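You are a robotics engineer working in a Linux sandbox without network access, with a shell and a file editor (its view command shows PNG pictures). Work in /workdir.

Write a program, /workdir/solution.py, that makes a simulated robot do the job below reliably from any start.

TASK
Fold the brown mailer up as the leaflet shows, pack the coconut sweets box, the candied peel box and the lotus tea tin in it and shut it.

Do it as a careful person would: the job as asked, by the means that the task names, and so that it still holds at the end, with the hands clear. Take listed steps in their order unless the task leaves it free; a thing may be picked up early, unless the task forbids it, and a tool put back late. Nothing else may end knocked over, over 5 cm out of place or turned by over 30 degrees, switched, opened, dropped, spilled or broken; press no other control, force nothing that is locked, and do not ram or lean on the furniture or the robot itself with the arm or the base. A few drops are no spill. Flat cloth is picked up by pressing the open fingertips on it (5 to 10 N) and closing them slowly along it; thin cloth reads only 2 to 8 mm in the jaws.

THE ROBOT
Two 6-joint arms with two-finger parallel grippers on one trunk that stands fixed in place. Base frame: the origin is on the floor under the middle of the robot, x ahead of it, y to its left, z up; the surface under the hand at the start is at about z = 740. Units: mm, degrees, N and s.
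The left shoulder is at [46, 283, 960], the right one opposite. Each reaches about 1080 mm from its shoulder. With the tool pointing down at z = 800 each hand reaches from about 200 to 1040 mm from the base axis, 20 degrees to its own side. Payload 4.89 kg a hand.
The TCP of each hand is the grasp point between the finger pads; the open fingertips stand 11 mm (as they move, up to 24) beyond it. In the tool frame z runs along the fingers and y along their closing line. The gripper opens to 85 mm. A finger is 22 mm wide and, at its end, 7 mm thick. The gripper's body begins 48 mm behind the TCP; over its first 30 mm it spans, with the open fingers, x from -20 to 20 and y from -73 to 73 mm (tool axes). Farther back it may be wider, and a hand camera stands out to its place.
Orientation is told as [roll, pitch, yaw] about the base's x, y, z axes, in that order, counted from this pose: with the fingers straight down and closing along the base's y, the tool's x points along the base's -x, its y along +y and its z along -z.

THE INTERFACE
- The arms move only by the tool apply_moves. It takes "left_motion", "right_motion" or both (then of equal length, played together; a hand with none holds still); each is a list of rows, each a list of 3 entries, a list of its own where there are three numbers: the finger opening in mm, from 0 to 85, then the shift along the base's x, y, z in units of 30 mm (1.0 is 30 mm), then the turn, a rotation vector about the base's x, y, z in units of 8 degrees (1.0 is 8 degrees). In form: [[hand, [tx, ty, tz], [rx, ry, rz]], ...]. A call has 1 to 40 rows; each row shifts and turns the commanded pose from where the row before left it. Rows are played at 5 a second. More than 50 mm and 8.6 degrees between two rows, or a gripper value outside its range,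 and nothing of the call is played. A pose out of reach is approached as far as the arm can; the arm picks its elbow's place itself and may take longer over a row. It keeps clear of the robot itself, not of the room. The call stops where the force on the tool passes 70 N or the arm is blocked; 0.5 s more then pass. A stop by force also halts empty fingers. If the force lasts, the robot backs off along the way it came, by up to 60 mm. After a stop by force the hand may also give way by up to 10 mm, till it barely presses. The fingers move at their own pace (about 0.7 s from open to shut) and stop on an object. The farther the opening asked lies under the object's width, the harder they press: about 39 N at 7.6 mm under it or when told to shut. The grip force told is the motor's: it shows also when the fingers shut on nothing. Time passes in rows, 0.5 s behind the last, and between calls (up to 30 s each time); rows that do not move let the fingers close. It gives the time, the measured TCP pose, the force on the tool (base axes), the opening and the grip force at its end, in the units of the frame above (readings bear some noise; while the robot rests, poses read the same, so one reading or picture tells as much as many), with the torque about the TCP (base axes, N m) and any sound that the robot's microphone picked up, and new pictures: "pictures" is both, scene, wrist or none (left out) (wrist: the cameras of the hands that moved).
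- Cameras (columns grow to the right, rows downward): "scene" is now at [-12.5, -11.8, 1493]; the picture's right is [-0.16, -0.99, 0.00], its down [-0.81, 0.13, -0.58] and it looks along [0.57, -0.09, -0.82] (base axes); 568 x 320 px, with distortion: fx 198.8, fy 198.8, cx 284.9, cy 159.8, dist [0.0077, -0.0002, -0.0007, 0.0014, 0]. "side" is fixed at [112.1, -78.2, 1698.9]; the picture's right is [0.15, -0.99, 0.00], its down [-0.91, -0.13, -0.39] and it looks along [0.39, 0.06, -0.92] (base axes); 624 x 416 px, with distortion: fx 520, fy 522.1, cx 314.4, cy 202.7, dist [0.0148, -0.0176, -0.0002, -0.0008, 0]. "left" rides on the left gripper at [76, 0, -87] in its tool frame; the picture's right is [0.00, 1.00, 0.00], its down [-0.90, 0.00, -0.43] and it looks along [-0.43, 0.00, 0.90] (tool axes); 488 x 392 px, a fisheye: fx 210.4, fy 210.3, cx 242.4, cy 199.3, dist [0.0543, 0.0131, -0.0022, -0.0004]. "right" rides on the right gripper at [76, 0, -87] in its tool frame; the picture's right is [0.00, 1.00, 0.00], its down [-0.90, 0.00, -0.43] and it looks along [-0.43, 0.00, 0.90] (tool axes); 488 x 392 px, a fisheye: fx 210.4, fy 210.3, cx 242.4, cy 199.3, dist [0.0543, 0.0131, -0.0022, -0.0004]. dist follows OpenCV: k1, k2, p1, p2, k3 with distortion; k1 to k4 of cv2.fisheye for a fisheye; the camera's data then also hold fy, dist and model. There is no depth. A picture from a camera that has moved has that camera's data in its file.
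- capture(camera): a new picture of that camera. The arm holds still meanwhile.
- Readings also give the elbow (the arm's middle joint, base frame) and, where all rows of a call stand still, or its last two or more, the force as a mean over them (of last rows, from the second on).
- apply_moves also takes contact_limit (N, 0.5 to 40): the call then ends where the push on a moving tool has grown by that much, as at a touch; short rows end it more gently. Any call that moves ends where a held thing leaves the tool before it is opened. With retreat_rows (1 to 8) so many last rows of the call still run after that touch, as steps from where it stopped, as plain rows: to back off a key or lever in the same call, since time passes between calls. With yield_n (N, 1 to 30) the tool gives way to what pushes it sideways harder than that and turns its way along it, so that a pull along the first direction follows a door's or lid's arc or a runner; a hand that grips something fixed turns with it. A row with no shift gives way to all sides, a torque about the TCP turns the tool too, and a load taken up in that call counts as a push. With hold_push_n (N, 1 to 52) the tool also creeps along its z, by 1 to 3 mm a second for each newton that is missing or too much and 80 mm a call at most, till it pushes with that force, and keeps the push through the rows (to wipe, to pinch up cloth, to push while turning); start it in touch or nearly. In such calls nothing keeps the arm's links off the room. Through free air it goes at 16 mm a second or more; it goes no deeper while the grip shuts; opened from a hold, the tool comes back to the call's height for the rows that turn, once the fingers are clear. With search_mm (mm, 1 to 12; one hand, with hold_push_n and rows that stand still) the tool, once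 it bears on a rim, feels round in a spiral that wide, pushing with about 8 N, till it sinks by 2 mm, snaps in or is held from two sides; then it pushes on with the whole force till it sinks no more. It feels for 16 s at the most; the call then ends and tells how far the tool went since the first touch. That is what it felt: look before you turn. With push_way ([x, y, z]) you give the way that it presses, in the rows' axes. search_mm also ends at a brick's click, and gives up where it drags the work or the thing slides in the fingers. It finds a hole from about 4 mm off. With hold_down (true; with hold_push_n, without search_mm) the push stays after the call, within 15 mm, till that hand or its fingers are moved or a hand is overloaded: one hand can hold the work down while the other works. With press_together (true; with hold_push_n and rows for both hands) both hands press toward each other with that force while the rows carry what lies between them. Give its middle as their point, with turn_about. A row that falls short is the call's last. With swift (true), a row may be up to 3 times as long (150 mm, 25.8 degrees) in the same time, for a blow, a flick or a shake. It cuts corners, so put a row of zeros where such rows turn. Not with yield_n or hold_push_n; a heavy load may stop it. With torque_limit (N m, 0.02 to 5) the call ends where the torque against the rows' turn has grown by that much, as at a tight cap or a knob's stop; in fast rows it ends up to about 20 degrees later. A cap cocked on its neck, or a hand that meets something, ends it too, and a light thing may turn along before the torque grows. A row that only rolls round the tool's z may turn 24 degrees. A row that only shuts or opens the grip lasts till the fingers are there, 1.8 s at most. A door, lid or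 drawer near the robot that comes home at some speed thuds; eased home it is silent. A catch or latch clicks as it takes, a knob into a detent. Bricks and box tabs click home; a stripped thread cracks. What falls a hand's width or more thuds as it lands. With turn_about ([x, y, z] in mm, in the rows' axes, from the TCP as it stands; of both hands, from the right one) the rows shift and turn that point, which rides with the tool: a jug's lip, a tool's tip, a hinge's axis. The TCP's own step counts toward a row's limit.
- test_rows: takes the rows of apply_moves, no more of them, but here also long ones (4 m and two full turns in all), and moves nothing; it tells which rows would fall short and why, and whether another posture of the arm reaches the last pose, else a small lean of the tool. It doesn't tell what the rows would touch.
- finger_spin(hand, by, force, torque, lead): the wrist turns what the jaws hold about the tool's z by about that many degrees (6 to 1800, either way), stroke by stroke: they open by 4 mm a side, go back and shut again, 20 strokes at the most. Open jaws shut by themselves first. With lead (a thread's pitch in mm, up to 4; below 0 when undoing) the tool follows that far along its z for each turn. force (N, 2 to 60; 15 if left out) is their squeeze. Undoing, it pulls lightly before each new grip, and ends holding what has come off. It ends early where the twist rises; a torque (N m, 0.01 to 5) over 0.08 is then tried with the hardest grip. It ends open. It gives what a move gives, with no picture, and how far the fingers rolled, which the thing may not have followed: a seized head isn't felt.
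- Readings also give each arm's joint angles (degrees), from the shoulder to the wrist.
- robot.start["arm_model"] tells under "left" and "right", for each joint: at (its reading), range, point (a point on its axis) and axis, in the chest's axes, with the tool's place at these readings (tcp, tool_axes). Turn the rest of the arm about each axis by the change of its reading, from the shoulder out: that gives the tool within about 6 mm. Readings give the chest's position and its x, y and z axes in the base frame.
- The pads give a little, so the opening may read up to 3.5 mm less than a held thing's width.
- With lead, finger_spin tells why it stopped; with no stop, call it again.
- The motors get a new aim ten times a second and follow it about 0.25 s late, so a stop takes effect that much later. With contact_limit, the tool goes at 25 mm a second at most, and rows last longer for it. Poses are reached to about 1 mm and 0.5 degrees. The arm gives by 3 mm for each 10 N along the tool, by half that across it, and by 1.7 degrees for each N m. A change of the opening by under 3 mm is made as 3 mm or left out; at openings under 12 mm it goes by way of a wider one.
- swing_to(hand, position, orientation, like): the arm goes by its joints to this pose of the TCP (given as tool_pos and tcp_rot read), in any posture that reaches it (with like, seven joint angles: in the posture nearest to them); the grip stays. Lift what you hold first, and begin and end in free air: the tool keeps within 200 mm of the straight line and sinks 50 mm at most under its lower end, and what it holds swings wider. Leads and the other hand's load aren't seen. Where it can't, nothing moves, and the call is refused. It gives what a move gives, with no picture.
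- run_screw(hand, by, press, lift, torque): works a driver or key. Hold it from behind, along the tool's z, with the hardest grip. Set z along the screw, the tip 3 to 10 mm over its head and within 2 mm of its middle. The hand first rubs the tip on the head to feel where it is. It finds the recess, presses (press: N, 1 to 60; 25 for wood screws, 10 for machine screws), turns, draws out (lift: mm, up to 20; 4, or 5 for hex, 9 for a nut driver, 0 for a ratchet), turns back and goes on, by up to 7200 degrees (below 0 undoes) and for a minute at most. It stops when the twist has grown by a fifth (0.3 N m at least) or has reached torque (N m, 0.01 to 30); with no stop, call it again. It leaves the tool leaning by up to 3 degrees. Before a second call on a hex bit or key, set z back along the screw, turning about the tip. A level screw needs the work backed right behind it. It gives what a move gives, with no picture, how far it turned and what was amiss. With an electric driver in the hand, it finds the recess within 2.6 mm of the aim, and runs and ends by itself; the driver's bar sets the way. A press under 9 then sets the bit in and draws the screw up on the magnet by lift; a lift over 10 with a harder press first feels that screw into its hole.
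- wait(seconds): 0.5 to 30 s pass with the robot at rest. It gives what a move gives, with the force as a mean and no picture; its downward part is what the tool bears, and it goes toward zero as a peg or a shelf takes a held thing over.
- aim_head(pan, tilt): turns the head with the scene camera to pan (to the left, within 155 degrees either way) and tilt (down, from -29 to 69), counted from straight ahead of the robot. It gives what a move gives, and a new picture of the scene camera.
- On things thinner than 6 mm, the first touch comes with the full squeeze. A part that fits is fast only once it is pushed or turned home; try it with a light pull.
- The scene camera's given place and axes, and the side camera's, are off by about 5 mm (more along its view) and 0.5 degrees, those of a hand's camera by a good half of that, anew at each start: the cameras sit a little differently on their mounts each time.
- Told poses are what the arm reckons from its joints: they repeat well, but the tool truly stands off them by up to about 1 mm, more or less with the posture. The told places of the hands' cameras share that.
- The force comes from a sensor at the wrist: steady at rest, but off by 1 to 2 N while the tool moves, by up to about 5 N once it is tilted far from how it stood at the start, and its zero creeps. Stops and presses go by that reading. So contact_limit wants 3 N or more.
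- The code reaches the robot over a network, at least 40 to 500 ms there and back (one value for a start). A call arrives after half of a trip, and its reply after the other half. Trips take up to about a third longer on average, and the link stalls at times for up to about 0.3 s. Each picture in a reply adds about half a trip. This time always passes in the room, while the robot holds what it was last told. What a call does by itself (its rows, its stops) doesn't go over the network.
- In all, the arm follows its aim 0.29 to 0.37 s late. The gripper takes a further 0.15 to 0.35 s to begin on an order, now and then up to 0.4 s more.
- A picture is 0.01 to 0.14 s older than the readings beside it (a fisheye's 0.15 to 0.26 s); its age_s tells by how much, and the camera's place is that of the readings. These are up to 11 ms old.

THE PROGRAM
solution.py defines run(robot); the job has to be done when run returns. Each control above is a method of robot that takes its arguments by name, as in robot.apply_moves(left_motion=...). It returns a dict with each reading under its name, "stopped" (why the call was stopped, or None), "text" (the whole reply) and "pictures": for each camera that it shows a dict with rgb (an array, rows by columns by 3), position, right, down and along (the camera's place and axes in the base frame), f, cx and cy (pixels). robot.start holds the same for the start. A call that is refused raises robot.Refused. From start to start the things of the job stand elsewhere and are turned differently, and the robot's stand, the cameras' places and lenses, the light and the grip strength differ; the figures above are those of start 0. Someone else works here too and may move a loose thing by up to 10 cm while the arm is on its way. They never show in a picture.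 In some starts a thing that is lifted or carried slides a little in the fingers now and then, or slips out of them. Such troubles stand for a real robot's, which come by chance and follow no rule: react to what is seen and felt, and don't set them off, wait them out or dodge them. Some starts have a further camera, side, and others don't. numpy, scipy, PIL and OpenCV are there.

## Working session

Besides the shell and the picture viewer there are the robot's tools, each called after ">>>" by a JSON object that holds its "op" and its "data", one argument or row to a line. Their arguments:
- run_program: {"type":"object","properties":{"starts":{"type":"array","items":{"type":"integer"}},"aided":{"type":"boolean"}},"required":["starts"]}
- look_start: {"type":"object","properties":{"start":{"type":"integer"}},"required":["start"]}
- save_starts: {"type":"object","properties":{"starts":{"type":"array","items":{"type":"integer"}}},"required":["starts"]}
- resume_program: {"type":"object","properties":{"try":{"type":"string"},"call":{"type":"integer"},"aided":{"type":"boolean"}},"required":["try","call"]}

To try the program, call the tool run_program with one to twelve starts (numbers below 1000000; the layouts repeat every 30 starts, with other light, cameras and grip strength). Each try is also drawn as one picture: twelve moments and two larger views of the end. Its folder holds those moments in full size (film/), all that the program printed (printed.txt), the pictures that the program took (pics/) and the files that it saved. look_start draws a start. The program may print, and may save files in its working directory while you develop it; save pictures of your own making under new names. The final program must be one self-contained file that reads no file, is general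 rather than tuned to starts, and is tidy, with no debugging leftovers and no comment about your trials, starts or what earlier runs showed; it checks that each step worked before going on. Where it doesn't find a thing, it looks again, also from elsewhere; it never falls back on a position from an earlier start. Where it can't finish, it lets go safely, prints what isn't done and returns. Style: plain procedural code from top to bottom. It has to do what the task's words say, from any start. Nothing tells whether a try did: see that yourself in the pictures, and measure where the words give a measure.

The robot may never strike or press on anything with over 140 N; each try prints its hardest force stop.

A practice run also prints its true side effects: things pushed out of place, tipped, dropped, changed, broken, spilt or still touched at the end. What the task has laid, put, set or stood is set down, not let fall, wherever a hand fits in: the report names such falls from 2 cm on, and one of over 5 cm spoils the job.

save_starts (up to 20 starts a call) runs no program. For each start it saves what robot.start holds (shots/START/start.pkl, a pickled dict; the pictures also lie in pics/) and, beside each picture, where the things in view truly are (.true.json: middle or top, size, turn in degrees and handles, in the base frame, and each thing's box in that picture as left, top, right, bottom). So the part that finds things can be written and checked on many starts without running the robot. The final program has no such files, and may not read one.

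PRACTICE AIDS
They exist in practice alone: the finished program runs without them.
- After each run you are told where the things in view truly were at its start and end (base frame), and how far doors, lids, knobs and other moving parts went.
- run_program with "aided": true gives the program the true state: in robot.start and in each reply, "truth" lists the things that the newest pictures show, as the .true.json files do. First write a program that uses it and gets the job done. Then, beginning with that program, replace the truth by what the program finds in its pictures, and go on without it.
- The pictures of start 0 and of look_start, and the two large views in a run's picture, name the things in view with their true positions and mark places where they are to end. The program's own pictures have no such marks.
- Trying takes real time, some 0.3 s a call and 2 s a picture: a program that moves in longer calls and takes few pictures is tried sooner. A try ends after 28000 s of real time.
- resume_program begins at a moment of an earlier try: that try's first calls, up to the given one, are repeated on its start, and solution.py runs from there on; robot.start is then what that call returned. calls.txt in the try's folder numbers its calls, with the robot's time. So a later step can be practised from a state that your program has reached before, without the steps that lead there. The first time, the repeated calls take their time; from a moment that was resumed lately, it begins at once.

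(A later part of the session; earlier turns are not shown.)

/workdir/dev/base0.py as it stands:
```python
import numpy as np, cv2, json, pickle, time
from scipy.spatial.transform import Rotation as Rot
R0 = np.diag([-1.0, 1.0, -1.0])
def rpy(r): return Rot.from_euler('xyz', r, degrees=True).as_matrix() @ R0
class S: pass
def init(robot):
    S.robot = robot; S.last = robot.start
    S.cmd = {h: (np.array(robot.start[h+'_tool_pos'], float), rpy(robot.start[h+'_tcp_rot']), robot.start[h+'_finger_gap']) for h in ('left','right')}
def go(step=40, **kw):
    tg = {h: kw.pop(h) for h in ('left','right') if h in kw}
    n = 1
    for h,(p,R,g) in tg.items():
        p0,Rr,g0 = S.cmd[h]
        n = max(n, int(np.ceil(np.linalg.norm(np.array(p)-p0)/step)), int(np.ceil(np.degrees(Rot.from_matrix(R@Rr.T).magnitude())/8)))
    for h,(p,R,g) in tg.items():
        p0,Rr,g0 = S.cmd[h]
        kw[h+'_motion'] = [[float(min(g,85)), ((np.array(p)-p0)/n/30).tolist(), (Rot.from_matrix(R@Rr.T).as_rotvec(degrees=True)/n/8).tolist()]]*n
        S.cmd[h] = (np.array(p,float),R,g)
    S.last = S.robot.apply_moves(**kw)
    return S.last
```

>>> {"op": "run_program", "data": {
  "starts": [0],
  "aided": true
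}}

```text
start 0: the program ran to its end; ended at 13 s after 7 calls; force stops 0; side effects: none; picture: runs/003_start0/film.png
truly, at the start (base frame, mm): brown mailer middle [441.0, -40.0, 741.0], turned -87.0 degrees; coconut sweets box middle [439.0, 266.0, 751.0], turned -151.0 degrees; brown mailer inside top [445.0, -40.0, 743.0], turned -87.0 degrees; candied peel box middle [508.0, -287.0, 750.0], turned 49.0 degrees; lotus tea tin middle [658.0, -246.0, 752.0], turned 50.0 degrees; filter housing middle [601.0, -378.0, 807.0], turned -90.0 degrees; filter housing middle [496.0, -378.0, 807.0], turned -90.0 degrees; filter housing middle [391.0, -378.0, 807.0], turned -90.0 degrees; yellow end piece middle [571.0, -458.0, 747.0], turned -90.0 degrees; yellow end piece middle [481.0, -458.0, 747.0], turned -90.0 degrees; brown mailer left lid wing middle [585.0, 68.0, 741.0], turned to 0.0 degrees (shut 90.0, open 0.0); brown mailer left back ear middle [509.0, 74.0, 741.0], turned to 0.0 degrees (shut 90.0, open 0.0); yellow end piece middle [391.0, -458.0, 747.0], turned -90.0 degrees; leaflet middle [785.0, 15.0, 873.0], turned -90.0 degrees; brown mailer left inner wall middle [432.0, 139.0, 741.0], turned to -0.0 degrees (shut 90.0, open 0.0); brown mailer right inner wall middle [449.0, -219.0, 741.0], turned to 0.0 degrees (shut 90.0, open 0.0)
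truly, at the end (base frame, mm): brown mailer middle [441.0, -40.0, 741.0], turned -87.0 degrees; coconut sweets box middle [439.0, 266.0, 751.0], turned -151.0 degrees; brown mailer inside top [445.0, -40.0, 743.0], turned -87.0 degrees; candied peel box middle [508.0, -287.0, 750.0], turned 49.0 degrees; lotus tea tin middle [658.0, -246.0, 752.0], turned 50.0 degrees; brown mailer left wall top middle [433.0, 110.0, 741.0], turned to -0.0 degrees (shut 90.0, open 0.0); brown mailer left outer wall middle [435.0, 80.0, 741.0], turned to -0.0 degrees (shut 90.0, open 0.0); brown mailer left inner wall middle [432.0, 139.0, 741.0], turned to -0.0 degrees (shut 90.0, open 0.0); brown mailer left back ear middle [509.0, 74.0, 741.0], turned to 0.0 degrees (shut 90.0, open 0.0); brown mailer left front ear middle [361.0, 67.0, 741.0], turned to -0.0 degrees (shut 90.0, open 0.0); brown mailer left lid wing middle [585.0, 68.0, 741.0], turned to 0.0 degrees (shut 90.0, open 0.0); brown mailer back wall middle [516.0, -36.0, 741.0], turned to -0.0 degrees (shut 90.0, open 0.0); brown mailer front wall middle [365.0, -44.0, 741.0], turned to 0.0 degrees (shut 90.0, open 0.0); filter housing middle [601.0, -378.0, 807.0], turned -90.0 degrees; filter housing middle [496.0, -378.0, 807.0], turned -90.0 degrees; brown mailer lid middle [590.0, -33.0, 741.0], turned to -0.0 degrees (shut 90.0, open 0.0)
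truly, parts that move: brown mailer left lid wing turns from 90 (shut) to 0 (open) degrees: 0 at the start, 0 to 0 on the way, 0 at the end; brown mailer left back ear turns from 90 (shut) to 0 (open) degrees: 0 at the start, 0 to 0 on the way, 0 at the end; brown mailer left inner wall turns from 90 (shut) to 0 (open) degrees: -0 at the start, -0 to -0 on the way, -0 at the end; brown mailer right inner wall turns from 90 (shut) to 0 (open) degrees: 0 at the start, 0 to 0 on the way, 0 at the end; brown mailer tuck flap turns from 90 (shut) to 0 (open) degrees: -0 at the start, -0 to -0 on the way, -0 at the end; brown mailer lid turns from 90 (shut) to 0 (open) degrees: -0 at the start, -0 to -0 on the way, -0 at the end; brown mailer back wall turns from 90 (shut) to 0 (open) degrees: -0 at the start, -0 to -0 on the way, -0 at the end; brown mailer right lid wing turns from 90 (shut) to 0 (open) degrees: 0 at the start, 0 to 0 on the way, 0 at the end
ght_tool_pos: [549.7, -373.2, 1058.3]
right_tcp_rot: [-0.2, -0.1, 0.0]
right_contact_force: [-0.6, 0.0, -0.1]
right_moment: [0.0, -0.07, -0.02]
right_finger_gap: 85.3
right_grip_force: 0.0
right_joint angles: [-10.3, -1.3, 0.0, 103.8, 102.7, 90.2, -10.3]
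right_elbow: [52.0, -411.2, 1384.9]
left joints allow a turn about the tool's z of: [190.0, -150.0]
chest position: [-0.1, 0.0, 959.9]
chest axes: [[1.0, 0.0001, 0.0], [-0.0001, 1.0, 0.0], [0.0, 0.0, 1.0]]
head pan, tilt: [-9.1, 54.7]
t: 10.9
left_tool_pos: [589.5, 41.0, 850.4]
left_tcp_rot: [-0.1, 25.1, -0.2]
left_contact_force: [-1.9, -0.3, 0.7]
left_moment: [0.01, -0.28, 0.0]
left_finger_gap: 85.3
left_grip_force: 0.1
left_joint angles: [20.5, 41.2, 0.0, 74.5, 92.0, 81.5, 18.5]
left_elbow: [319.9, 316.1, 1279.9]
right_tool_pos: [549.7, -373.3, 1058.3]
right_tcp_rot: [-0.2, -0.2, 0.0]
right_contact_force: [-0.2, 0.1, 0.2]
right_moment: [-0.03, -0.02, 0.0]
right_finger_gap: 85.3
right_grip_force: 0.0
right_joint angles: [-10.3, -1.3, 0.0, 103.9, 102.7, 90.2, -10.3]
right_elbow: [51.0, -410.9, 1384.9]
left joints allow a turn about the tool's z of: [190.0, -150.0]
chest position: [-0.0, 0.0, 959.9]
chest axes: [[1.0, 0.0, -0.0001], [0.0, 1.0, 0.0], [0.0001, 0.0, 1.0]]
head pan, tilt: [-9.1, 54.7]
t: 12.7
left_tool_pos: [450.0, 100.7, 900.3]
left_tcp_rot: [-0.3, 0.1, 0.0]
left_contact_force: [0.4, -0.3, 0.3]
left_moment: [0.04, 0.07, 0.01]
left_finger_gap: 0.0
left_grip_force: 27.6
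left_joint angles: [23.7, 9.9, 0.0, 117.2, 127.1, 89.7, 23.7]
left_elbow: [124.1, 384.1, 1378.9]
right_tool_pos: [549.5, -373.4, 1058.4]
right_tcp_rot: [-0.2, -0.1, 0.0]
right_contact_force: [0.3, -0.3, 0.3]
right_moment: [0.06, 0.06, 0.01]
right_finger_gap: 85.3
right_grip_force: 0.1
right_joint angles: [-10.3, -1.3, 0.0, 103.8, 102.7, 90.2, -10.3]
right_elbow: [51.8, -411.2, 1385.0]
left joints allow a turn about the tool's z of: [190.0, -150.0]
chest position: [-0.3, 0.0, 959.9]
chest axes: [[1.0, 0.0001, 0.0001], [-0.0001, 1.0, 0.0], [-0.0001, 0.0, 1.0]]
head pan, tilt: [-9.1, 54.7]
dict_keys(['stopped', 'text', 't', 'left_tool_pos', 'left_tcp_rot', 'left_contact_force', 'left_moment', 'left_finger_gap', 'left_grip_force', 'left_joint angles', 'left_elbow', 'right_tool_pos', 'right_tcp_rot', 'right_contact_force', 'right_moment', 'right_finger_gap', 'right_grip_force', 'right_joint angles', 'right_elbow', "left joints allow a turn about the tool's z of", 'chest position', 'chest axes', 'head pan, tilt', 'truth', 'pictures'])
```

```bash
cd /workdir; ls -R runs/003_start0 | head -50; cat runs/003_start0/calls.txt; python3 -c "
import cv2,glob,numpy as np
f=sorted(glob.glob('runs/003_start0/pics/*left.png'));print(f)
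ims=[cv2.resize(cv2.imread(x),None,fx=2,fy=2,interpolation=cv2.INTER_CUBIC) for x in f]
cv2.imwrite('v/a.png',np.hstack(ims[1:3]) if len(ims)>7 else np.hstack(ims[0:2]))
"
```

```text
runs/003_start0:
calls.txt
film
film.png
pics
printed.txt
solution.py

runs/003_start0/film:
00_0s.png
01_0s.png
02_5s.png
03_5s.png
04_5s.png
05_11s.png
06_11s.png
07_13s.png
08_13s.png
09_13s.png
10_13s.png
11_13s.png

runs/003_start0/pics:
000_left.json
000_left.png
000_right.json
000_right.png
000_scene.json
000_scene.png
000_side.json
000_side.png
001_left.json
001_left.png
002_left.json
002_left.png
003_left.json
003_left.png
005_left.json
005_left.png
006_left.json
006_left.png
007_left.json
007_left.png
009_left.json
009_left.png
009_scene.json
009_scene.png
1 2.2 s apply_moves
2 3.6 s apply_moves
3 5.3 s apply_moves
4 7.7 s apply_moves
5 9.3 s apply_moves
6 10.9 s apply_moves
7 12.7 s apply_moves
['runs/003_start0/pics/000_left.png', 'runs/003_start0/pics/001_left.png', 'runs/003_start0/pics/002_left.png', 'runs/003_start0/pics/003_left.png', 'runs/003_start0/pics/005_left.png', 'runs/003_start0/pics/006_left.png', 'runs/003_start0/pics/007_left.png', 'runs/003_start0/pics/009_left.png']
```

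View /workdir/v/a.png

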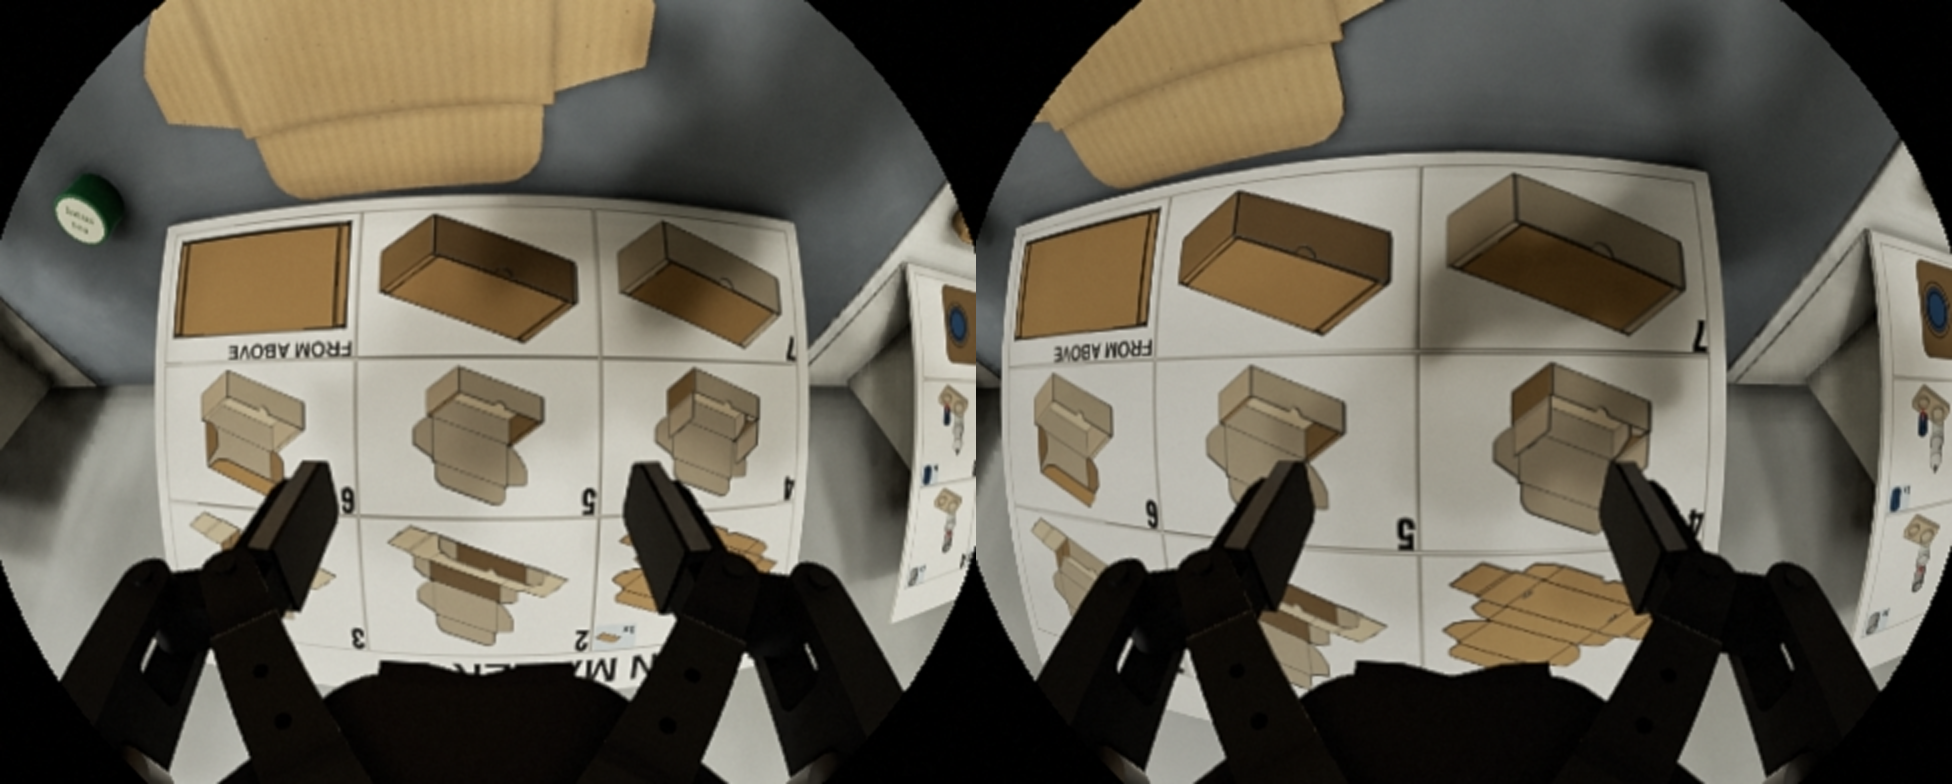

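```bash
cd /workdir; cat dev/base0.py > solution.py; cat >> solution.py <<'EOF'
def run(robot):
    init(robot)
    T={}
    for (p,r) in [((720,80,1050),(0,-35,0)), ((720,-60,1050),(0,-35,0)), ((700,20,1000),(0,-35,0)), ((520,-40,950),(0,25,0)), ((430,80,850),(0,25,0)), ((430,-130,850),(0,25,0)), ((570,40,850),(0,25,0)), ((570,-100,850),(0,25,0)), ((330,-40,850),(0,25,0))]:
        r=go(left=(p,rpy(r),85), pictures='wrist')
        for t in r['truth']:
            T[t['name']]=t
    pickle.dump(T,open('T.pkl','wb'))
    r=go(left=((450,100,900),rpy((0,0,0)),0), pictures='none')
    open('tr.txt','w').write(json.dumps(r.get('truth')))
EOF
```

```text
(no output)
```

>>> {"op": "run_program", "data": {
  "starts": [0],
  "aided": true
}}

```text
start 0: the program ran to its end; ended at 19 s after 10 calls; force stops 0; side effects: none; picture: runs/004_start0/film.png
truly, at the start (base frame, mm): brown mailer middle [441.0, -40.0, 741.0], turned -87.0 degrees; coconut sweets box middle [439.0, 266.0, 751.0], turned -151.0 degrees; brown mailer inside top [445.0, -40.0, 743.0], turned -87.0 degrees; candied peel box middle [508.0, -287.0, 750.0], turned 49.0 degrees; lotus tea tin middle [658.0, -246.0, 752.0], turned 50.0 degrees; filter housing middle [601.0, -378.0, 807.0], turned -90.0 degrees; filter housing middle [496.0, -378.0, 807.0], turned -90.0 degrees; filter housing middle [391.0, -378.0, 807.0], turned -90.0 degrees; yellow end piece middle [571.0, -458.0, 747.0], turned -90.0 degrees; yellow end piece middle [481.0, -458.0, 747.0], turned -90.0 degrees; brown mailer left lid wing middle [585.0, 68.0, 741.0], turned to 0.0 degrees (shut 90.0, open 0.0); brown mailer left back ear middle [509.0, 74.0, 741.0], turned to 0.0 degrees (shut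 90.0, open 0.0); yellow end piece middle [391.0, -458.0, 747.0], turned -90.0 degrees; leaflet middle [785.0, 15.0, 873.0], turned -90.0 degrees; brown mailer left inner wall middle [432.0, 139.0, 741.0], turned to -0.0 degrees (shut 90.0, open 0.0); brown mailer right inner wall middle [449.0, -219.0, 741.0], turned to 0.0 degrees (shut 90.0, open 0.0)
truly, at the end (base frame, mm): brown mailer middle [441.0, -40.0, 741.0], turned -87.0 degrees; coconut sweets box middle [439.0, 266.0, 751.0], turned -151.0 degrees; brown mailer inside top [445.0, -40.0, 743.0], turned -87.0 degrees; candied peel box middle [508.0, -287.0, 750.0], turned 49.0 degrees; lotus tea tin middle [658.0, -246.0, 752.0], turned 50.0 degrees; brown mailer left wall top middle [433.0, 110.0, 741.0], turned to -0.0 degrees (shut 90.0, open 0.0); brown mailer left outer wall middle [435.0, 80.0, 741.0], turned to -0.0 degrees (shut 90.0, open 0.0); brown mailer left inner wall middle [432.0, 139.0, 741.0], turned to -0.0 degrees (shut 90.0, open 0.0); brown mailer left back ear middle [509.0, 74.0, 741.0], turned to 0.0 degrees (shut 90.0, open 0.0); brown mailer left front ear middle [361.0, 67.0, 741.0], turned to -0.0 degrees (shut 90.0, open 0.0); brown mailer left lid wing middle [585.0, 68.0, 741.0], turned to 0.0 degrees (shut 90.0, open 0.0); brown mailer back wall middle [516.0, -36.0, 741.0], turned to -0.0 degrees (shut 90.0, open 0.0); brown mailer front wall middle [365.0, -44.0, 741.0], turned to 0.0 degrees (shut 90.0, open 0.0); filter housing middle [601.0, -378.0, 807.0], turned -90.0 degrees; filter housing middle [496.0, -378.0, 807.0], turned -90.0 degrees; brown mailer lid middle [590.0, -33.0, 741.0], turned to -0.0 degrees (shut 90.0, open 0.0)
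truly, parts that move: brown mailer left lid wing turns from 90 (shut) to 0 (open) degrees: 0 at the start, 0 to 0 on the way, 0 at the end; brown mailer left back ear turns from 90 (shut) to 0 (open) degrees: 0 at the start, 0 to 0 on the way, 0 at the end; brown mailer left inner wall turns from 90 (shut) to 0 (open) degrees: -0 at the start, -0 to -0 on the way, -0 at the end; brown mailer right inner wall turns from 90 (shut) to 0 (open) degrees: 0 at the start, 0 to 0 on the way, 0 at the end; brown mailer tuck flap turns from 90 (shut) to 0 (open) degrees: -0 at the start, -0 to -0 on the way, -0 at the end; brown mailer lid turns from 90 (shut) to 0 (open) degrees: -0 at the start, -0 to -0 on the way, -0 at the end; brown mailer right lid wing turns from 90 (shut) to 0 (open) degrees: 0 at the start, 0 to 0 on the way, 0 at the end; brown mailer back wall turns from 90 (shut) to 0 (open) degrees: -0 at the start, -0 to -0 on the way, -0 at the end
```

```bash
cd /workdir; ls runs/004_start0 runs/004_start0/pics . | tr '\n' ' '; echo; python3 -c "
import pickle,glob
T=pickle.load(open(glob.glob('runs/004_start0/T.pkl')[0],'rb'))
for n,t in sorted(T.items()):
    if 'mailer' in n: print({k:v for k,v in t.items() if k not in('box','moves')})
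"; head -c 600 runs/004_start0/tr.txt;  python3 -c "
import cv2,glob,numpy as np
f=sorted(glob.glob('runs/004_start0/pics/*left.png'))
ims=[cv2.resize(cv2.imread(x)[::-1,::-1][130:390,60:430],None,fx=2.6,fy=2.6,interpolation=cv2.INTER_CUBIC) for x in f]
cv2.imwrite('v/a.png',np.hstack(ims[1:3]))
"
```

```text
.: dev pics runs shots solution.py start0 v  runs/004_start0: T.pkl calls.txt film film.png pics printed.txt solution.py tr.txt  runs/004_start0/pics: 000_left.json 000_left.png 000_right.json 000_right.png 000_scene.json 000_scene.png 000_side.json 000_side.png 001_left.json 001_left.png 002_left.json 002_left.png 003_left.json 003_left.png 004_left.json 004_left.png 006_left.json 006_left.png 007_left.json 007_left.png 008_left.json 008_left.png 010_left.json 010_left.png 011_left.json 011_left.png 
{'name': 'brown mailer', 'centre': [441.0, -40.0, 741.0], 'size': [186.0, 98.0, 3.0], 'yaw': -87.0, 'tilt': 0, 'foot_top_z': [740.0, 743.0]}
{'name': 'brown mailer back wall', 'centre': [516.0, -36.0, 741.0], 'axis': [0.05, -1.0, 0.0], 'pivot': [490.0, -38.0, 741.0], 'now': -0.0, 'shut_open': [90.0, 0.0]}
{'name': 'brown mailer front wall', 'centre': [365.0, -44.0, 741.0], 'axis': [-0.05, 1.0, 0.0], 'pivot': [392.0, -43.0, 741.0], 'now': 0.0, 'shut_open': [90.0, 0.0]}
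{'name': 'brown mailer inside', 'top': [445.0, -40.0, 743.0], 'size': [142.0, 71.0], 'yaw': -87.0}
{'name': 'brown mailer left back ear', 'centre': [509.0, 74.0, 741.0], 'handles': [[504.0, 90.0, 741.0]], 'axis': [1.0, 0.05, 0.0], 'pivot': [512.0, 53.0, 741.0], 'now': 0.0, 'shut_open': [90.0, 0.0]}
{'name': 'brown mailer left front ear', 'centre': [361.0, 67.0, 741.0], 'handles': [[364.0, 83.0, 741.0]], 'axis': [1.0, 0.05, 0.0], 'pivot': [360.0, 46.0, 741.0], 'now': -0.0, 'shut_open': [90.0, 0.0]}
{'name': 'brown mailer left inner wall', 'centre': [432.0, 139.0, 741.0], 'handles': [[431.0, 157.0, 741.0]], 'axis': [1.0, 0.05, 0.0], 'pivot': [433.0, 113.0, 741.0], 'now': -0.0, 'shut_open': [90.0, 0.0]}
{'name': 'brown mailer left lid wing', 'centre': [585.0, 68.0, 741.0], 'handles': [[594.0, 86.0, 741.0]], 'axis': [1.0, 0.05, 0.0], 'pivot': [584.0, 49.0, 741.0], 'now': 0.0, 'shut_open': [90.0, 0.0]}
{'name': 'brown mailer left outer wall', 'centre': [435.0, 80.0, 741.0], 'axis': [1.0, 0.05, 0.0], 'pivot': [436.0, 53.0, 741.0], 'now': -0.0, 'shut_open': [90.0, 0.0]}
{'name': 'brown mailer left wall top', 'centre': [433.0, 110.0, 741.0], 'axis': [1.0, 0.05, 0.0], 'pivot': [433.0, 106.0, 741.0], 'now': -0.0, 'shut_open': [90.0, 0.0]}
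{'name': 'brown mailer lid', 'centre': [590.0, -33.0, 741.0], 'axis': [0.05, -1.0, 0.0], 'pivot': [542.0, -35.0, 741.0], 'now': -0.0, 'shut_open': [90.0, 0.0]}
{'name': 'brown mailer right back ear', 'centre': [520.0, -147.0, 741.0], 'handles': [[517.0, -163.0, 741.0]], 'axis': [-1.0, -0.05, 0.0], 'pivot': [521.0, -126.0, 741.0], 'now': 0.0, 'shut_open': [90.0, 0.0]}
{'name': 'brown mailer right front ear', 'centre': [372.0, -155.0, 741.0], 'handles': [[377.0, -170.0, 741.0]], 'axis': [-1.0, -0.05, 0.0], 'pivot': [369.0, -134.0, 741.0], 'now': -0.0, 'shut_open': [90.0, 0.0]}
{'name': 'brown mailer right inner wall', 'centre': [449.0, -219.0, 741.0], 'handles': [[450.0, -237.0, 741.0]], 'axis': [-1.0, -0.05, 0.0], 'pivot': [448.0, -193.0, 741.0], 'now': 0.0, 'shut_open': [90.0, 0.0]}
{'name': 'brown mailer right lid wing', 'centre': [595.0, -134.0, 741.0], 'handles': [[606.0, -150.0, 741.0]], 'axis': [-1.0, -0.05, 0.0], 'pivot': [592.0, -115.0, 741.0], 'now': 0.0, 'shut_open': [90.0, 0.0]}
{'name': 'brown mailer right outer wall', 'centre': [447.0, -160.0, 741.0], 'axis': [-1.0, -0.05, 0.0], 'pivot': [445.0, -133.0, 741.0], 'now': -0.0, 'shut_open': [90.0, 0.0]}
{'name': 'brown mailer right wall top', 'centre': [448.0, -190.0, 741.0], 'axis': [-1.0, -0.05, 0.0], 'pivot': [448.0, -186.0, 741.0], 'now': -0.0, 'shut_open': [90.0, 0.0]}
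{'name': 'brown mailer tuck flap', 'centre': [660.0, -29.0, 741.0], 'handles': [[675.0, -28.0, 741.0]], 'axis': [0.05, -1.0, 0.0], 'pivot': [637.0, -30.0, 741.0], 'now': -0.0, 'shut_open': [90.0, 0.0]}
[{"name": "brown mailer", "centre": [441.0, -40.0, 741.0], "size": [186.0, 98.0, 3.0], "yaw": -87.0, "tilt": 0, "foot_top_z": [740.0, 743.0]}, {"name": "coconut sweets box", "centre": [439.0, 266.0, 751.0], "size": [70.0, 36.0, 22.0], "yaw": -151.0, "tilt": 0, "foot_top_z": [740.0, 762.0]}, {"name": "brown mailer inside", "top": [445.0, -40.0, 743.0], "size": [142.0, 71.0], "yaw": -87.0}, {"name": "candied peel box", "centre": [508.0, -287.0, 750.0], "size": [66.0, 36.0, 20.0], "yaw": 49.0, "tilt": 0, "foot_top_z": [740.0, 760.0]}, {"name": "lotus tea tin", "centre": [658.0, -246.0, 752.0], "s
```

View /workdir/v/a.png

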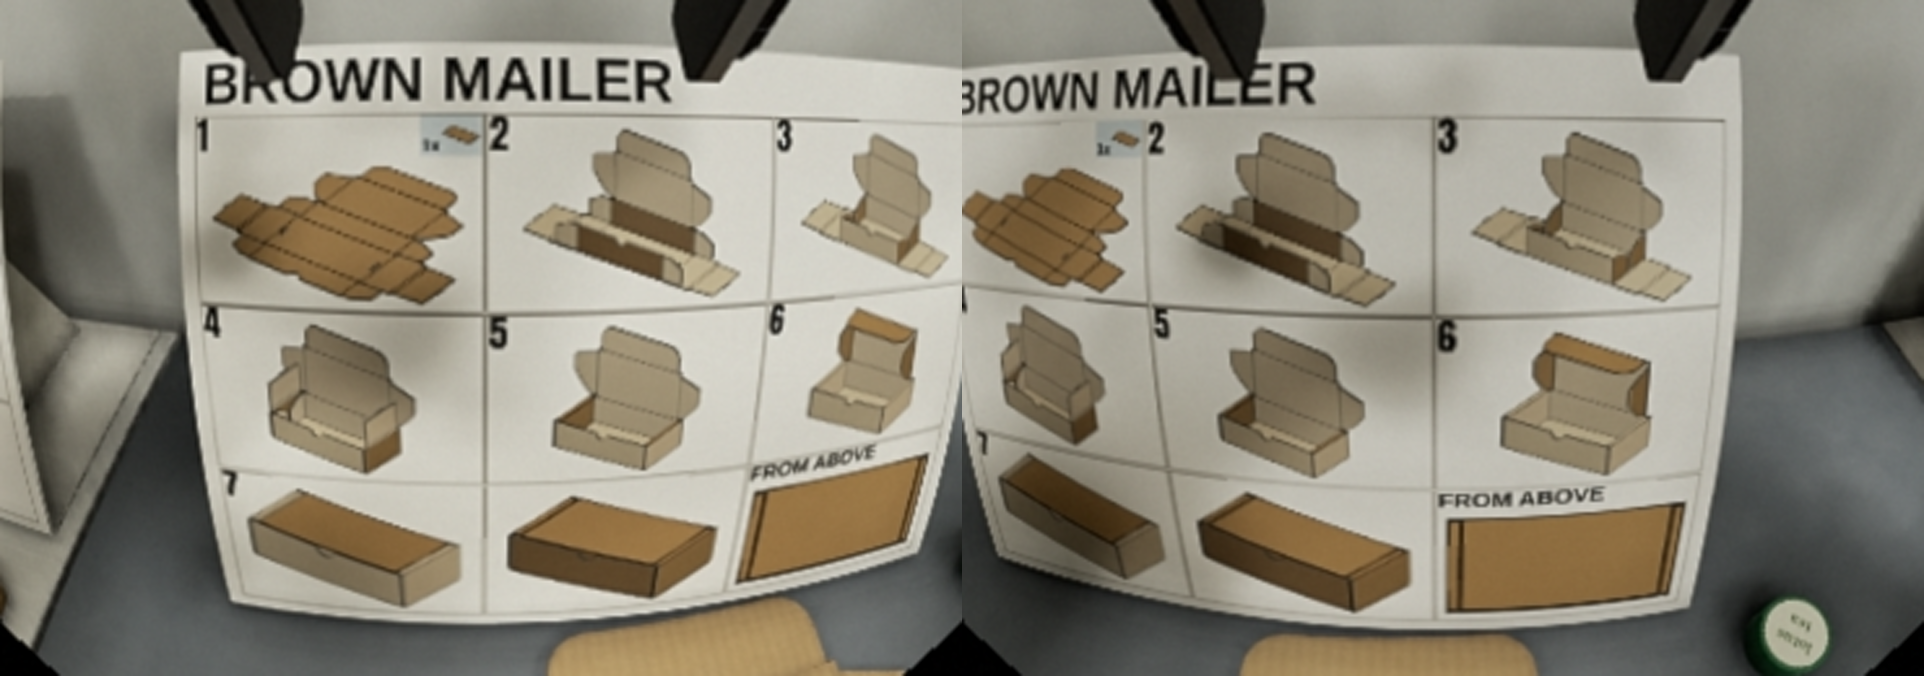

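```bash
cd /workdir; pip list 2>/dev/null | head -40; which gcc g++ cc; cat > dev/cam.py <<'EOF'
import numpy as np, cv2, json
def load(p):
    c=json.load(open(p+'.json')); c={k:(np.array(v) if isinstance(v,list) else v) for k,v in c.items()}
    c['rgb']=cv2.imread(p+'.png')[:,:,::-1].copy(); return c
def project(c,P):
    d=np.asarray(P,float)-c['position']
    x,y,z=d@c['right'],d@c['down'],d@c['along']
    k=c['dist']
    if c['model']=='fisheye':
        r=np.hypot(x,y)+1e-9; t=np.arctan2(r,z)
        s=t*(1+k[0]*t**2+k[1]*t**4+k[2]*t**6+k[3]*t**8)/r
        a,b=x*s,y*s
    else:
        x,y=x/z,y/z; r2=x*x+y*y; s=1+k[0]*r2+k[1]*r2**2+k[4]*r2**3
        a=x*s+2*k[2]*x*y+k[3]*(r2+2*x*x); b=y*s+k[2]*(r2+2*y*y)+2*k[3]*x*y
    return np.stack([c['f']*a+c['cx'],c['fy']*b+c['cy']],-1)
def rect(c,o,U,V,ur,vr,res):
    u=np.arange(ur[1],ur[0],-res); v=np.arange(vr[1],vr[0],-res)
    P=o+u[:,None,None]*U+v[None,:,None]*V
    q=project(c,P).astype(np.float32)
    return cv2.remap(c['rgb'],q[...,0],q[...,1],cv2.INTER_CUBIC)
EOF
python3 -c "
import sys; sys.path.insert(0,'dev')
from cam import *
a=np.radians(2.9); U=np.array([np.cos(a),np.sin(a),0]);V=np.array([-np.sin(a),np.cos(a),0])
o=np.array([440.8,-40.2,742.8])
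def grid(im,ur,vr,res):
    im=im.copy()
    for u in range(-200,300,20):
        y=int(round((ur[1]-u)/res))
        if 0<=y<im.shape[0]: cv2.line(im,(0,y),(12,y),(255,0,0),1); cv2.putText(im,str(u),(14,y+4),0,.4,(255,0,0))
    for v in range(-240,240,20):
        x=int(round((vr[1]-v)/res))
        if 0<=x<im.shape[1]: cv2.line(im,(x,0),(x,12),(255,0,0),1); cv2.putText(im,str(v),(x-10,24),0,.4,(255,0,0))
    return im
A=grid(rect(load('runs/004_start0/pics/006_left'),o,U,V,(-120,120),(-10,220),.3),(-120,120),(-10,220),.3)
B=grid(rect(load('runs/004_start0/pics/008_left'),o,U,V,(20,260),(-10,170),.3),(20,260),(-10,170),.3)
cv2.imwrite('v/a.png',np.hstack([A,B])[:,:,::-1])
"
```

```text
which: no gcc in (/usr/local/sbin:/usr/local/bin:/usr/sbin:/usr/bin:/sbin:/bin)
which: no g++ in (/usr/local/sbin:/usr/local/bin:/usr/sbin:/usr/bin:/sbin:/bin)
which: no cc in (/usr/local/sbin:/usr/local/bin:/usr/sbin:/usr/bin:/sbin:/bin)
```

View /workdir/v/a.png

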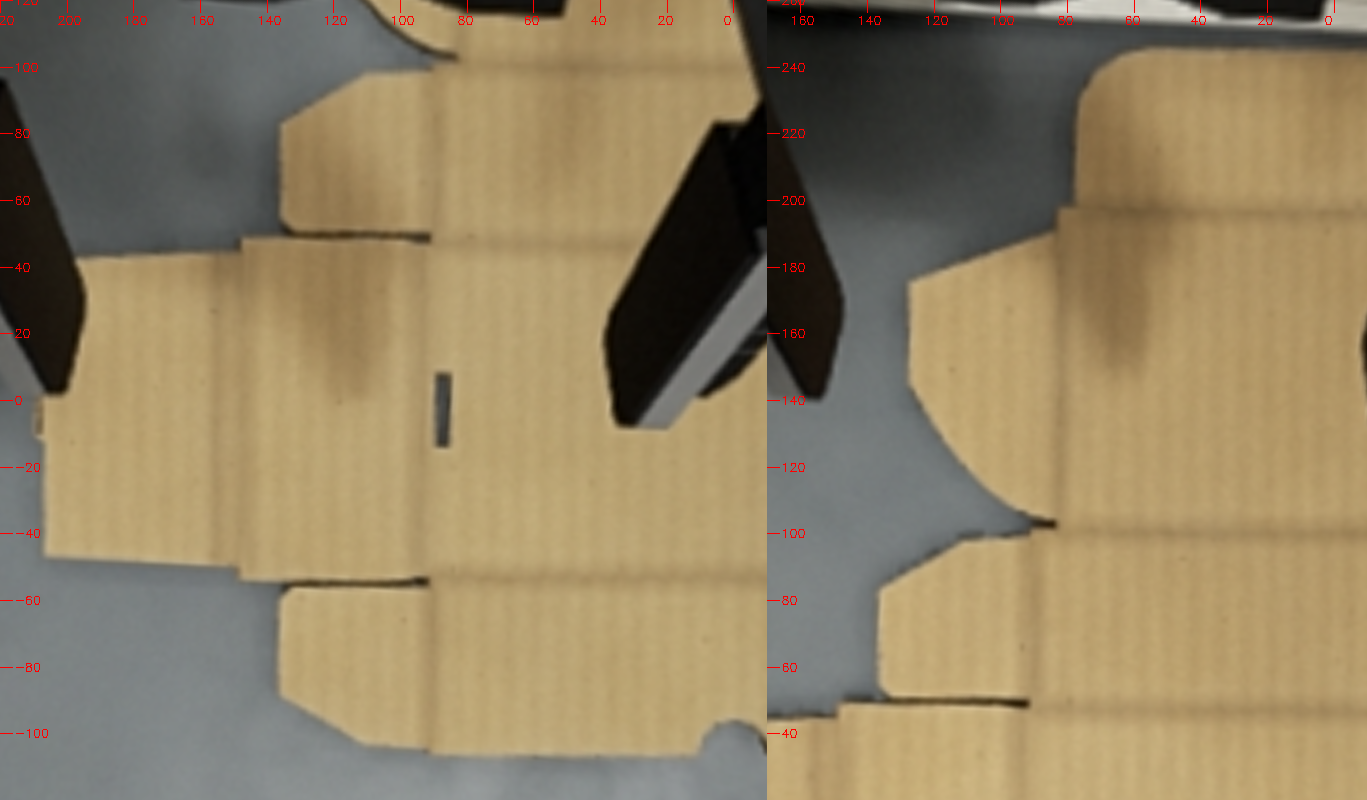

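```bash
cd /workdir; cat > dev/base1.py <<'EOF'
import numpy as np, cv2, json, pickle, time
from scipy.spatial.transform import Rotation as Rot
R0 = np.diag([-1.0, 1.0, -1.0])
HANDS=('left','right')
def rpy(r): return Rot.from_euler('xyz', r, degrees=True).as_matrix() @ R0
def rot(ax, a): return Rot.from_euler(ax, a, degrees=True).as_matrix()
class S: pass
def sync(r=None):
    r = r or S.last
    S.cmd = {h: (np.array(r[h+'_tool_pos'], float), rpy(r[h+'_tcp_rot']), min(85,max(0,r[h+'_finger_gap']))) for h in HANDS}
def truth():
    return {t['name'].replace('brown mailer ',''):t for t in S.last.get('truth',[])}
def init(robot):
    S.robot = robot; S.last = robot.start; sync()
    S.o=np.zeros(3); S.M=np.eye(3)
def frame(x,y,a):
    S.o=np.array([x,y,740.0]); S.M=rot('z',a)
def W(p): return S.o+S.M@np.array(p,float)
def L(p): return S.M.T@(np.array(p,float)-S.o)
def go(step=40, turn=8, **kw):
    """left/right: list of (p,R,g[,rows]) in the mailer frame"""
    tg = {h: kw.pop(h) for h in HANDS if h in kw}
    tg = {h: (v if isinstance(v,list) else [v]) for h,v in tg.items()}
    rows={h:[] for h in tg}
    for i in range(max(len(v) for v in tg.values())):
        n = 1; seg={}
        for h,v in tg.items():
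            w=v[min(i,len(v)-1)]
            p,R,g=W(w[0]),S.M@w[1],w[2]
            p0,Rr,g0 = S.cmd[h]
            rv=Rot.from_matrix(R@Rr.T).as_rotvec(degrees=True)
            seg[h]=(p-p0,rv,g)
            n = max(n, int(np.ceil(np.linalg.norm(p-p0)/step)), int(np.ceil(np.linalg.norm(rv)/turn)), w[3] if len(w)>3 else 1)
            S.cmd[h]=(p,R,g)
        for h,(d,rv,g) in seg.items():
            rows[h]+=[[float(g),(d/n/30).tolist(),(rv/n/8).tolist()]]*n
    N=len(next(iter(rows.values())))
    pic=kw.pop('pictures',None)
    for i in range(0,N,40):
        k=dict(kw)
        if pic and i+40>=N: k['pictures']=pic
        S.last = S.robot.apply_moves(**{h+'_motion':r[i:i+40] for h,r in rows.items()},**k)
        if S.last['stopped']:
            print('STOP',S.last['stopped']); 
            for h in tg:
                S.cmd[h]=(np.array(S.last[h+'_tool_pos'], float), rpy(S.last[h+'_tcp_rot']), S.cmd[h][2])
            break
    return S.last
def short(n): return ''.join(w[0] for w in n.split()).upper()
def log(tag=''):
    r=S.last; s=f"[{tag}] t={r['t']}"
    for h in HANDS:
        s+=f" {h[0]}:{np.round(L(r[h+'_tool_pos']),1).tolist()} F{np.round(S.M.T@np.array(r[h+'_contact_force']),1).tolist()} g{r[h+'_finger_gap']}"
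    T=truth()
    s+='\n      '+' '.join(f"{short(n)}={t['now']:.0f}" for n,t in sorted(T.items()) if 'now' in t)
    if 'brown mailer' in T:
        t=T['brown mailer']; s+=f" M={t['centre']},{t['yaw']},{t['tilt']}"
    for l in r['text'].split('\n'):
        if any(k in l for k in ('sound','click','thud','heard','short')): s+='\n      '+l
    print(s)
def snap(cam='side'):
    S.last=S.robot.capture(camera=cam)
EOF
cat dev/base1.py > solution.py; cat >> solution.py <<'EOF'
def run(robot):
    init(robot); frame(440.8,-40.2,2.9)
    RL=rot('x',-20)@rot('z',0)@R0
    go(left=((20,60,60),RL,0), right=((-125,-40,60),R0,0)); log('above')
    go(right=((-125,-40,10),R0,0),contact_limit=3,step=2); log('touch')
    print(S.last['text'])
    for dz in (0,):
        S.last=robot.wait(seconds=1); log('w')
    z=L(S.last['right_tool_pos'])[2]
    for k in range(5):
        go(right=((-125,-40,z+0.4*(k+1)),R0,0,3)); log('up')
    go(left=((20,60,10),RL,0),contact_limit=3,step=2); log('touch')
    snap(); log('snap')
    S.last=robot.capture(camera='right'); log('snap r')
EOF
```

```text
(no output)
```

>>> {"op": "run_program", "data": {
  "starts": [0],
  "aided": true
}}

```text
start 0: the program crashed; ended at 21 s after 10 calls; force stops 0; side effects: gift is still touched; picture: runs/005_start0/film.png
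truly, at the start (base frame, mm): brown mailer middle [441.0, -40.0, 741.0], turned -87.0 degrees; coconut sweets box middle [439.0, 266.0, 751.0], turned -151.0 degrees; brown mailer inside top [445.0, -40.0, 743.0], turned -87.0 degrees; candied peel box middle [508.0, -287.0, 750.0], turned 49.0 degrees; lotus tea tin middle [658.0, -246.0, 752.0], turned 50.0 degrees; filter housing middle [601.0, -378.0, 807.0], turned -90.0 degrees; filter housing middle [496.0, -378.0, 807.0], turned -90.0 degrees; filter housing middle [391.0, -378.0, 807.0], turned -90.0 degrees; yellow end piece middle [571.0, -458.0, 747.0], turned -90.0 degrees; yellow end piece middle [481.0, -458.0, 747.0], turned -90.0 degrees; brown mailer left lid wing middle [585.0, 68.0, 741.0], turned to 0.0 degrees (shut 90.0, open 0.0); brown mailer left back ear middle [509.0, 74.0, 741.0], turned to 0.0 degrees (shut 90.0, open 0.0); yellow end piece middle [391.0, -458.0, 747.0], turned -90.0 degrees; leaflet middle [785.0, 15.0, 873.0], turned -90.0 degrees; brown mailer left inner wall middle [432.0, 139.0, 741.0], turned to -0.0 degrees (shut 90.0, open 0.0); brown mailer right inner wall middle [449.0, -219.0, 741.0], turned to 0.0 degrees (shut 90.0, open 0.0)
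truly, at the end (base frame, mm): brown mailer middle [441.0, -40.0, 741.0], turned -87.0 degrees; coconut sweets box middle [439.0, 266.0, 751.0], turned -151.0 degrees; brown mailer inside top [445.0, -40.0, 743.0], turned -87.0 degrees; candied peel box middle [508.0, -287.0, 750.0], turned 49.0 degrees; lotus tea tin middle [658.0, -246.0, 752.0], turned 50.0 degrees; brown mailer left outer wall middle [435.0, 80.0, 742.0], turned to 0.0 degrees (shut 90.0, open 0.0); brown mailer front wall middle [365.0, -44.0, 742.0], turned to 0.0 degrees (shut 90.0, open 0.0); brown mailer left back ear middle [509.0, 74.0, 742.0], turned to 0.0 degrees (shut 90.0, open 0.0); brown mailer back wall middle [516.0, -36.0, 741.0], turned to 0.0 degrees (shut 90.0, open 0.0); brown mailer right front ear middle [372.0, -155.0, 742.0], turned to -0.0 degrees (shut 90.0, open 0.0); brown mailer left wall top middle [433.0, 110.0, 742.0], turned to -0.0 degrees (shut 90.0, open 0.0); brown mailer left front ear middle [361.0, 67.0, 742.0], turned to 0.0 degrees (shut 90.0, open 0.0); brown mailer left inner wall middle [432.0, 138.0, 742.0], turned to -0.0 degrees (shut 90.0, open 0.0); brown mailer left lid wing middle [585.0, 68.0, 742.0], turned to 0.0 degrees (shut 90.0, open 0.0); brown mailer lid middle [590.0, -33.0, 742.0], turned to -0.0 degrees (shut 90.0, open 0.0); brown mailer right outer wall middle [447.0, -160.0, 742.0], turned to 0.0 degrees (shut 90.0, open 0.0)
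truly, parts that move: brown mailer left lid wing turns from 90 (shut) to 0 (open) degrees: 0 at the start, 0 to 0 on the way, 0 at the end; brown mailer left back ear turns from 90 (shut) to 0 (open) degrees: 0 at the start, 0 to 0 on the way, 0 at the end; brown mailer left inner wall turns from 90 (shut) to 0 (open) degrees: -0 at the start, -0 to -0 on the way, -0 at the end; brown mailer right inner wall turns from 90 (shut) to 0 (open) degrees: 0 at the start, 0 to 0 on the way, 0 at the end; brown mailer left outer wall turns from 90 (shut) to 0 (open) degrees: -0 at the start, -0 to -0 on the way, 0 at the end; brown mailer front wall turns from 90 (shut) to 0 (open) degrees: 0 at the start, 0 to 0 on the way, 0 at the end; brown mailer back wall turns from 90 (shut) to 0 (open) degrees: -0 at the start, -0 to -0 on the way, 0 at the end; brown mailer right front ear turns from 90 (shut) to 0 (open) degrees: -0 at the start, -0 to -0 on the way, -0 at the end
ght_elbow: [168.9, -338.9, 1363.0]
right joints allow a turn about the tool's z of: [140.0, -200.0]
chest position: [-0.1, 0.0, 959.9]
chest axes: [[1.0, 0.0, 0.0], [0.0, 1.0, 0.0], [0.0, 0.0, 1.0]]
head pan, tilt: [-9.1, 54.7]
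stopped in row 20 (right hand): the force on the tool changed by as much as was asked; the commanded pose now lies on the row's line, as far along as the tool got
[w] t=9.4 l:[19.9, 60.2, 60.4] F[0.3, -0.6, 0.3] g0.0 r:[-124.6, -40.3, 24.4] F[0.5, -0.0, 0.1] g0.0
      BW=-0 FW=0 LBE=0 LFE=-0 LIW=-0 LLW=0 LOW=-0 LWT=-0 L=-0 RFE=-0 ROW=-0 M=[441.0, -40.0, 741.0],-87.0,0
[up] t=10.8 l:[19.9, 60.2, 60.4] F[0.4, -0.3, 0.3] g0.0 r:[-125.7, -40.3, 24.4] F[-0.2, 0.2, 0.1] g0.0
      BW=-0 FW=0 LBE=0 LFE=-0 LIW=-0 LLW=0 LOW=-0 LWT=-0 L=-0 RFE=-0 ROW=-0 M=[441.0, -40.0, 741.0],-87.0,0
[up] t=12.1 l:[19.9, 60.2, 60.4] F[0.6, -0.2, 0.1] g0.0 r:[-125.6, -40.2, 25.5] F[-0.2, -0.4, 0.0] g0.0
      BW=-0 FW=0 LBE=0 LFE=-0 LIW=-0 LLW=0 LOW=-0 LWT=-0 L=-0 RFE=-0 ROW=-0 M=[441.0, -40.0, 741.0],-87.0,0
[up] t=13.5 l:[19.9, 60.2, 60.4] F[0.3, -0.3, 0.2] g0.0 r:[-125.7, -40.2, 25.5] F[-0.0, -0.2, -0.2] g0.0
      BW=-0 FW=0 LBE=0 LFE=-0 LIW=-0 LLW=0 LOW=-0 LWT=-0 L=-0 RFE=-0 ROW=-0 M=[441.0, -40.0, 741.0],-87.0,0
[up] t=14.8 l:[19.9, 60.2, 60.4] F[0.4, -0.2, 0.4] g0.0 r:[-125.6, -40.2, 25.5] F[0.1, -0.4, 0.0] g0.0
      BW=-0 FW=0 LBE=0 LFE=-0 LIW=-0 LLW=0 LOW=-0 LWT=-0 L=-0 RFE=-0 ROW=-0 M=[441.0, -40.0, 741.0],-87.0,0
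[up] t=16.2 l:[19.9, 60.2, 60.4] F[0.2, -0.2, 0.1] g0.0 r:[-125.8, -40.4, 26.4] F[0.1, -0.3, -0.1] g0.0
      BW=-0 FW=0 LBE=0 LFE=-0 LIW=-0 LLW=0 LOW=-0 LWT=-0 L=-0 RFE=-0 ROW=-0 M=[441.0, -40.0, 741.0],-87.0,0
STOP stopped in row 19 (left hand): the force on the tool changed by as much as was asked; the commanded pose now lies on the row's line, as far along as the tool got
[touch] t=20.6 l:[20.1, 59.7, 26.4] F[0.4, -0.9, 1.5] g0.0 r:[-125.7, -40.4, 26.4] F[0.3, -0.1, 0.1] g0.0
      BW=0 FW=0 LBE=0 LFE=0 LIW=-0 LLW=0 LOW=0 LWT=-0 L=-0 RFE=-0 ROW=0 M=[441.0, -40.0, 741.0],-87.0,0
Traceback (most recent call last):
  File "solution.py", line 75, in run
    snap(); log('snap')
            ~~~^^^^^^^^
  File "solution.py", line 51, in log
    r=S.last; s=f"[{tag}] t={r['t']}"
                             ~^^^^^
KeyError: 't'
```

```bash
cd /workdir; sed -i "s/    S.last=S.robot.capture(camera=cam)/    return S.robot.capture(camera=cam)/" dev/base1.py; cat dev/base1.py > solution.py; cat >> solution.py <<'EOF'
def run(robot):
    init(robot); frame(440.8,-40.2,2.9)
    RL=rot('x',-25)@rot('z',0)@R0
    go(left=((25,70,45),RL,0), right=((-122,-40,45),R0,0)); log('above')
    go(left=((25,70,10),RL,0),contact_limit=10,step=3); log('touch')
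    go(right=((-122,-40,23.5),R0,0),step=5); log('down')
    go(right=((-105,-40,23.8),R0,0),contact_limit=4,step=1); log('edge')
    p=L(S.cmd['right'][0]); r=-49-(p[0]+11); print('r',r)
    snap()
    for a in (5,10,20,30,40,50):
        rr=r-0.5-a*0.03
        go(right=((-49-rr*np.cos(np.radians(a))-11,-40,23.8+rr*np.sin(np.radians(a))),R0,0),step=3); log(a)
    snap()
    z=L(S.cmd['right'][0])[2]
    for u in (-85,-75,-62):
        go(right=((u,-40,z-3),R0,0),step=5); log(u)
    snap()
    go(right=((-115,-40,z-3),R0,0),step=10); log('back')
    S.last=robot.wait(seconds=5); log('wait')
    S.last=robot.wait(seconds=20); log('wait')
    snap()
EOF
```

```text
(no output)
```

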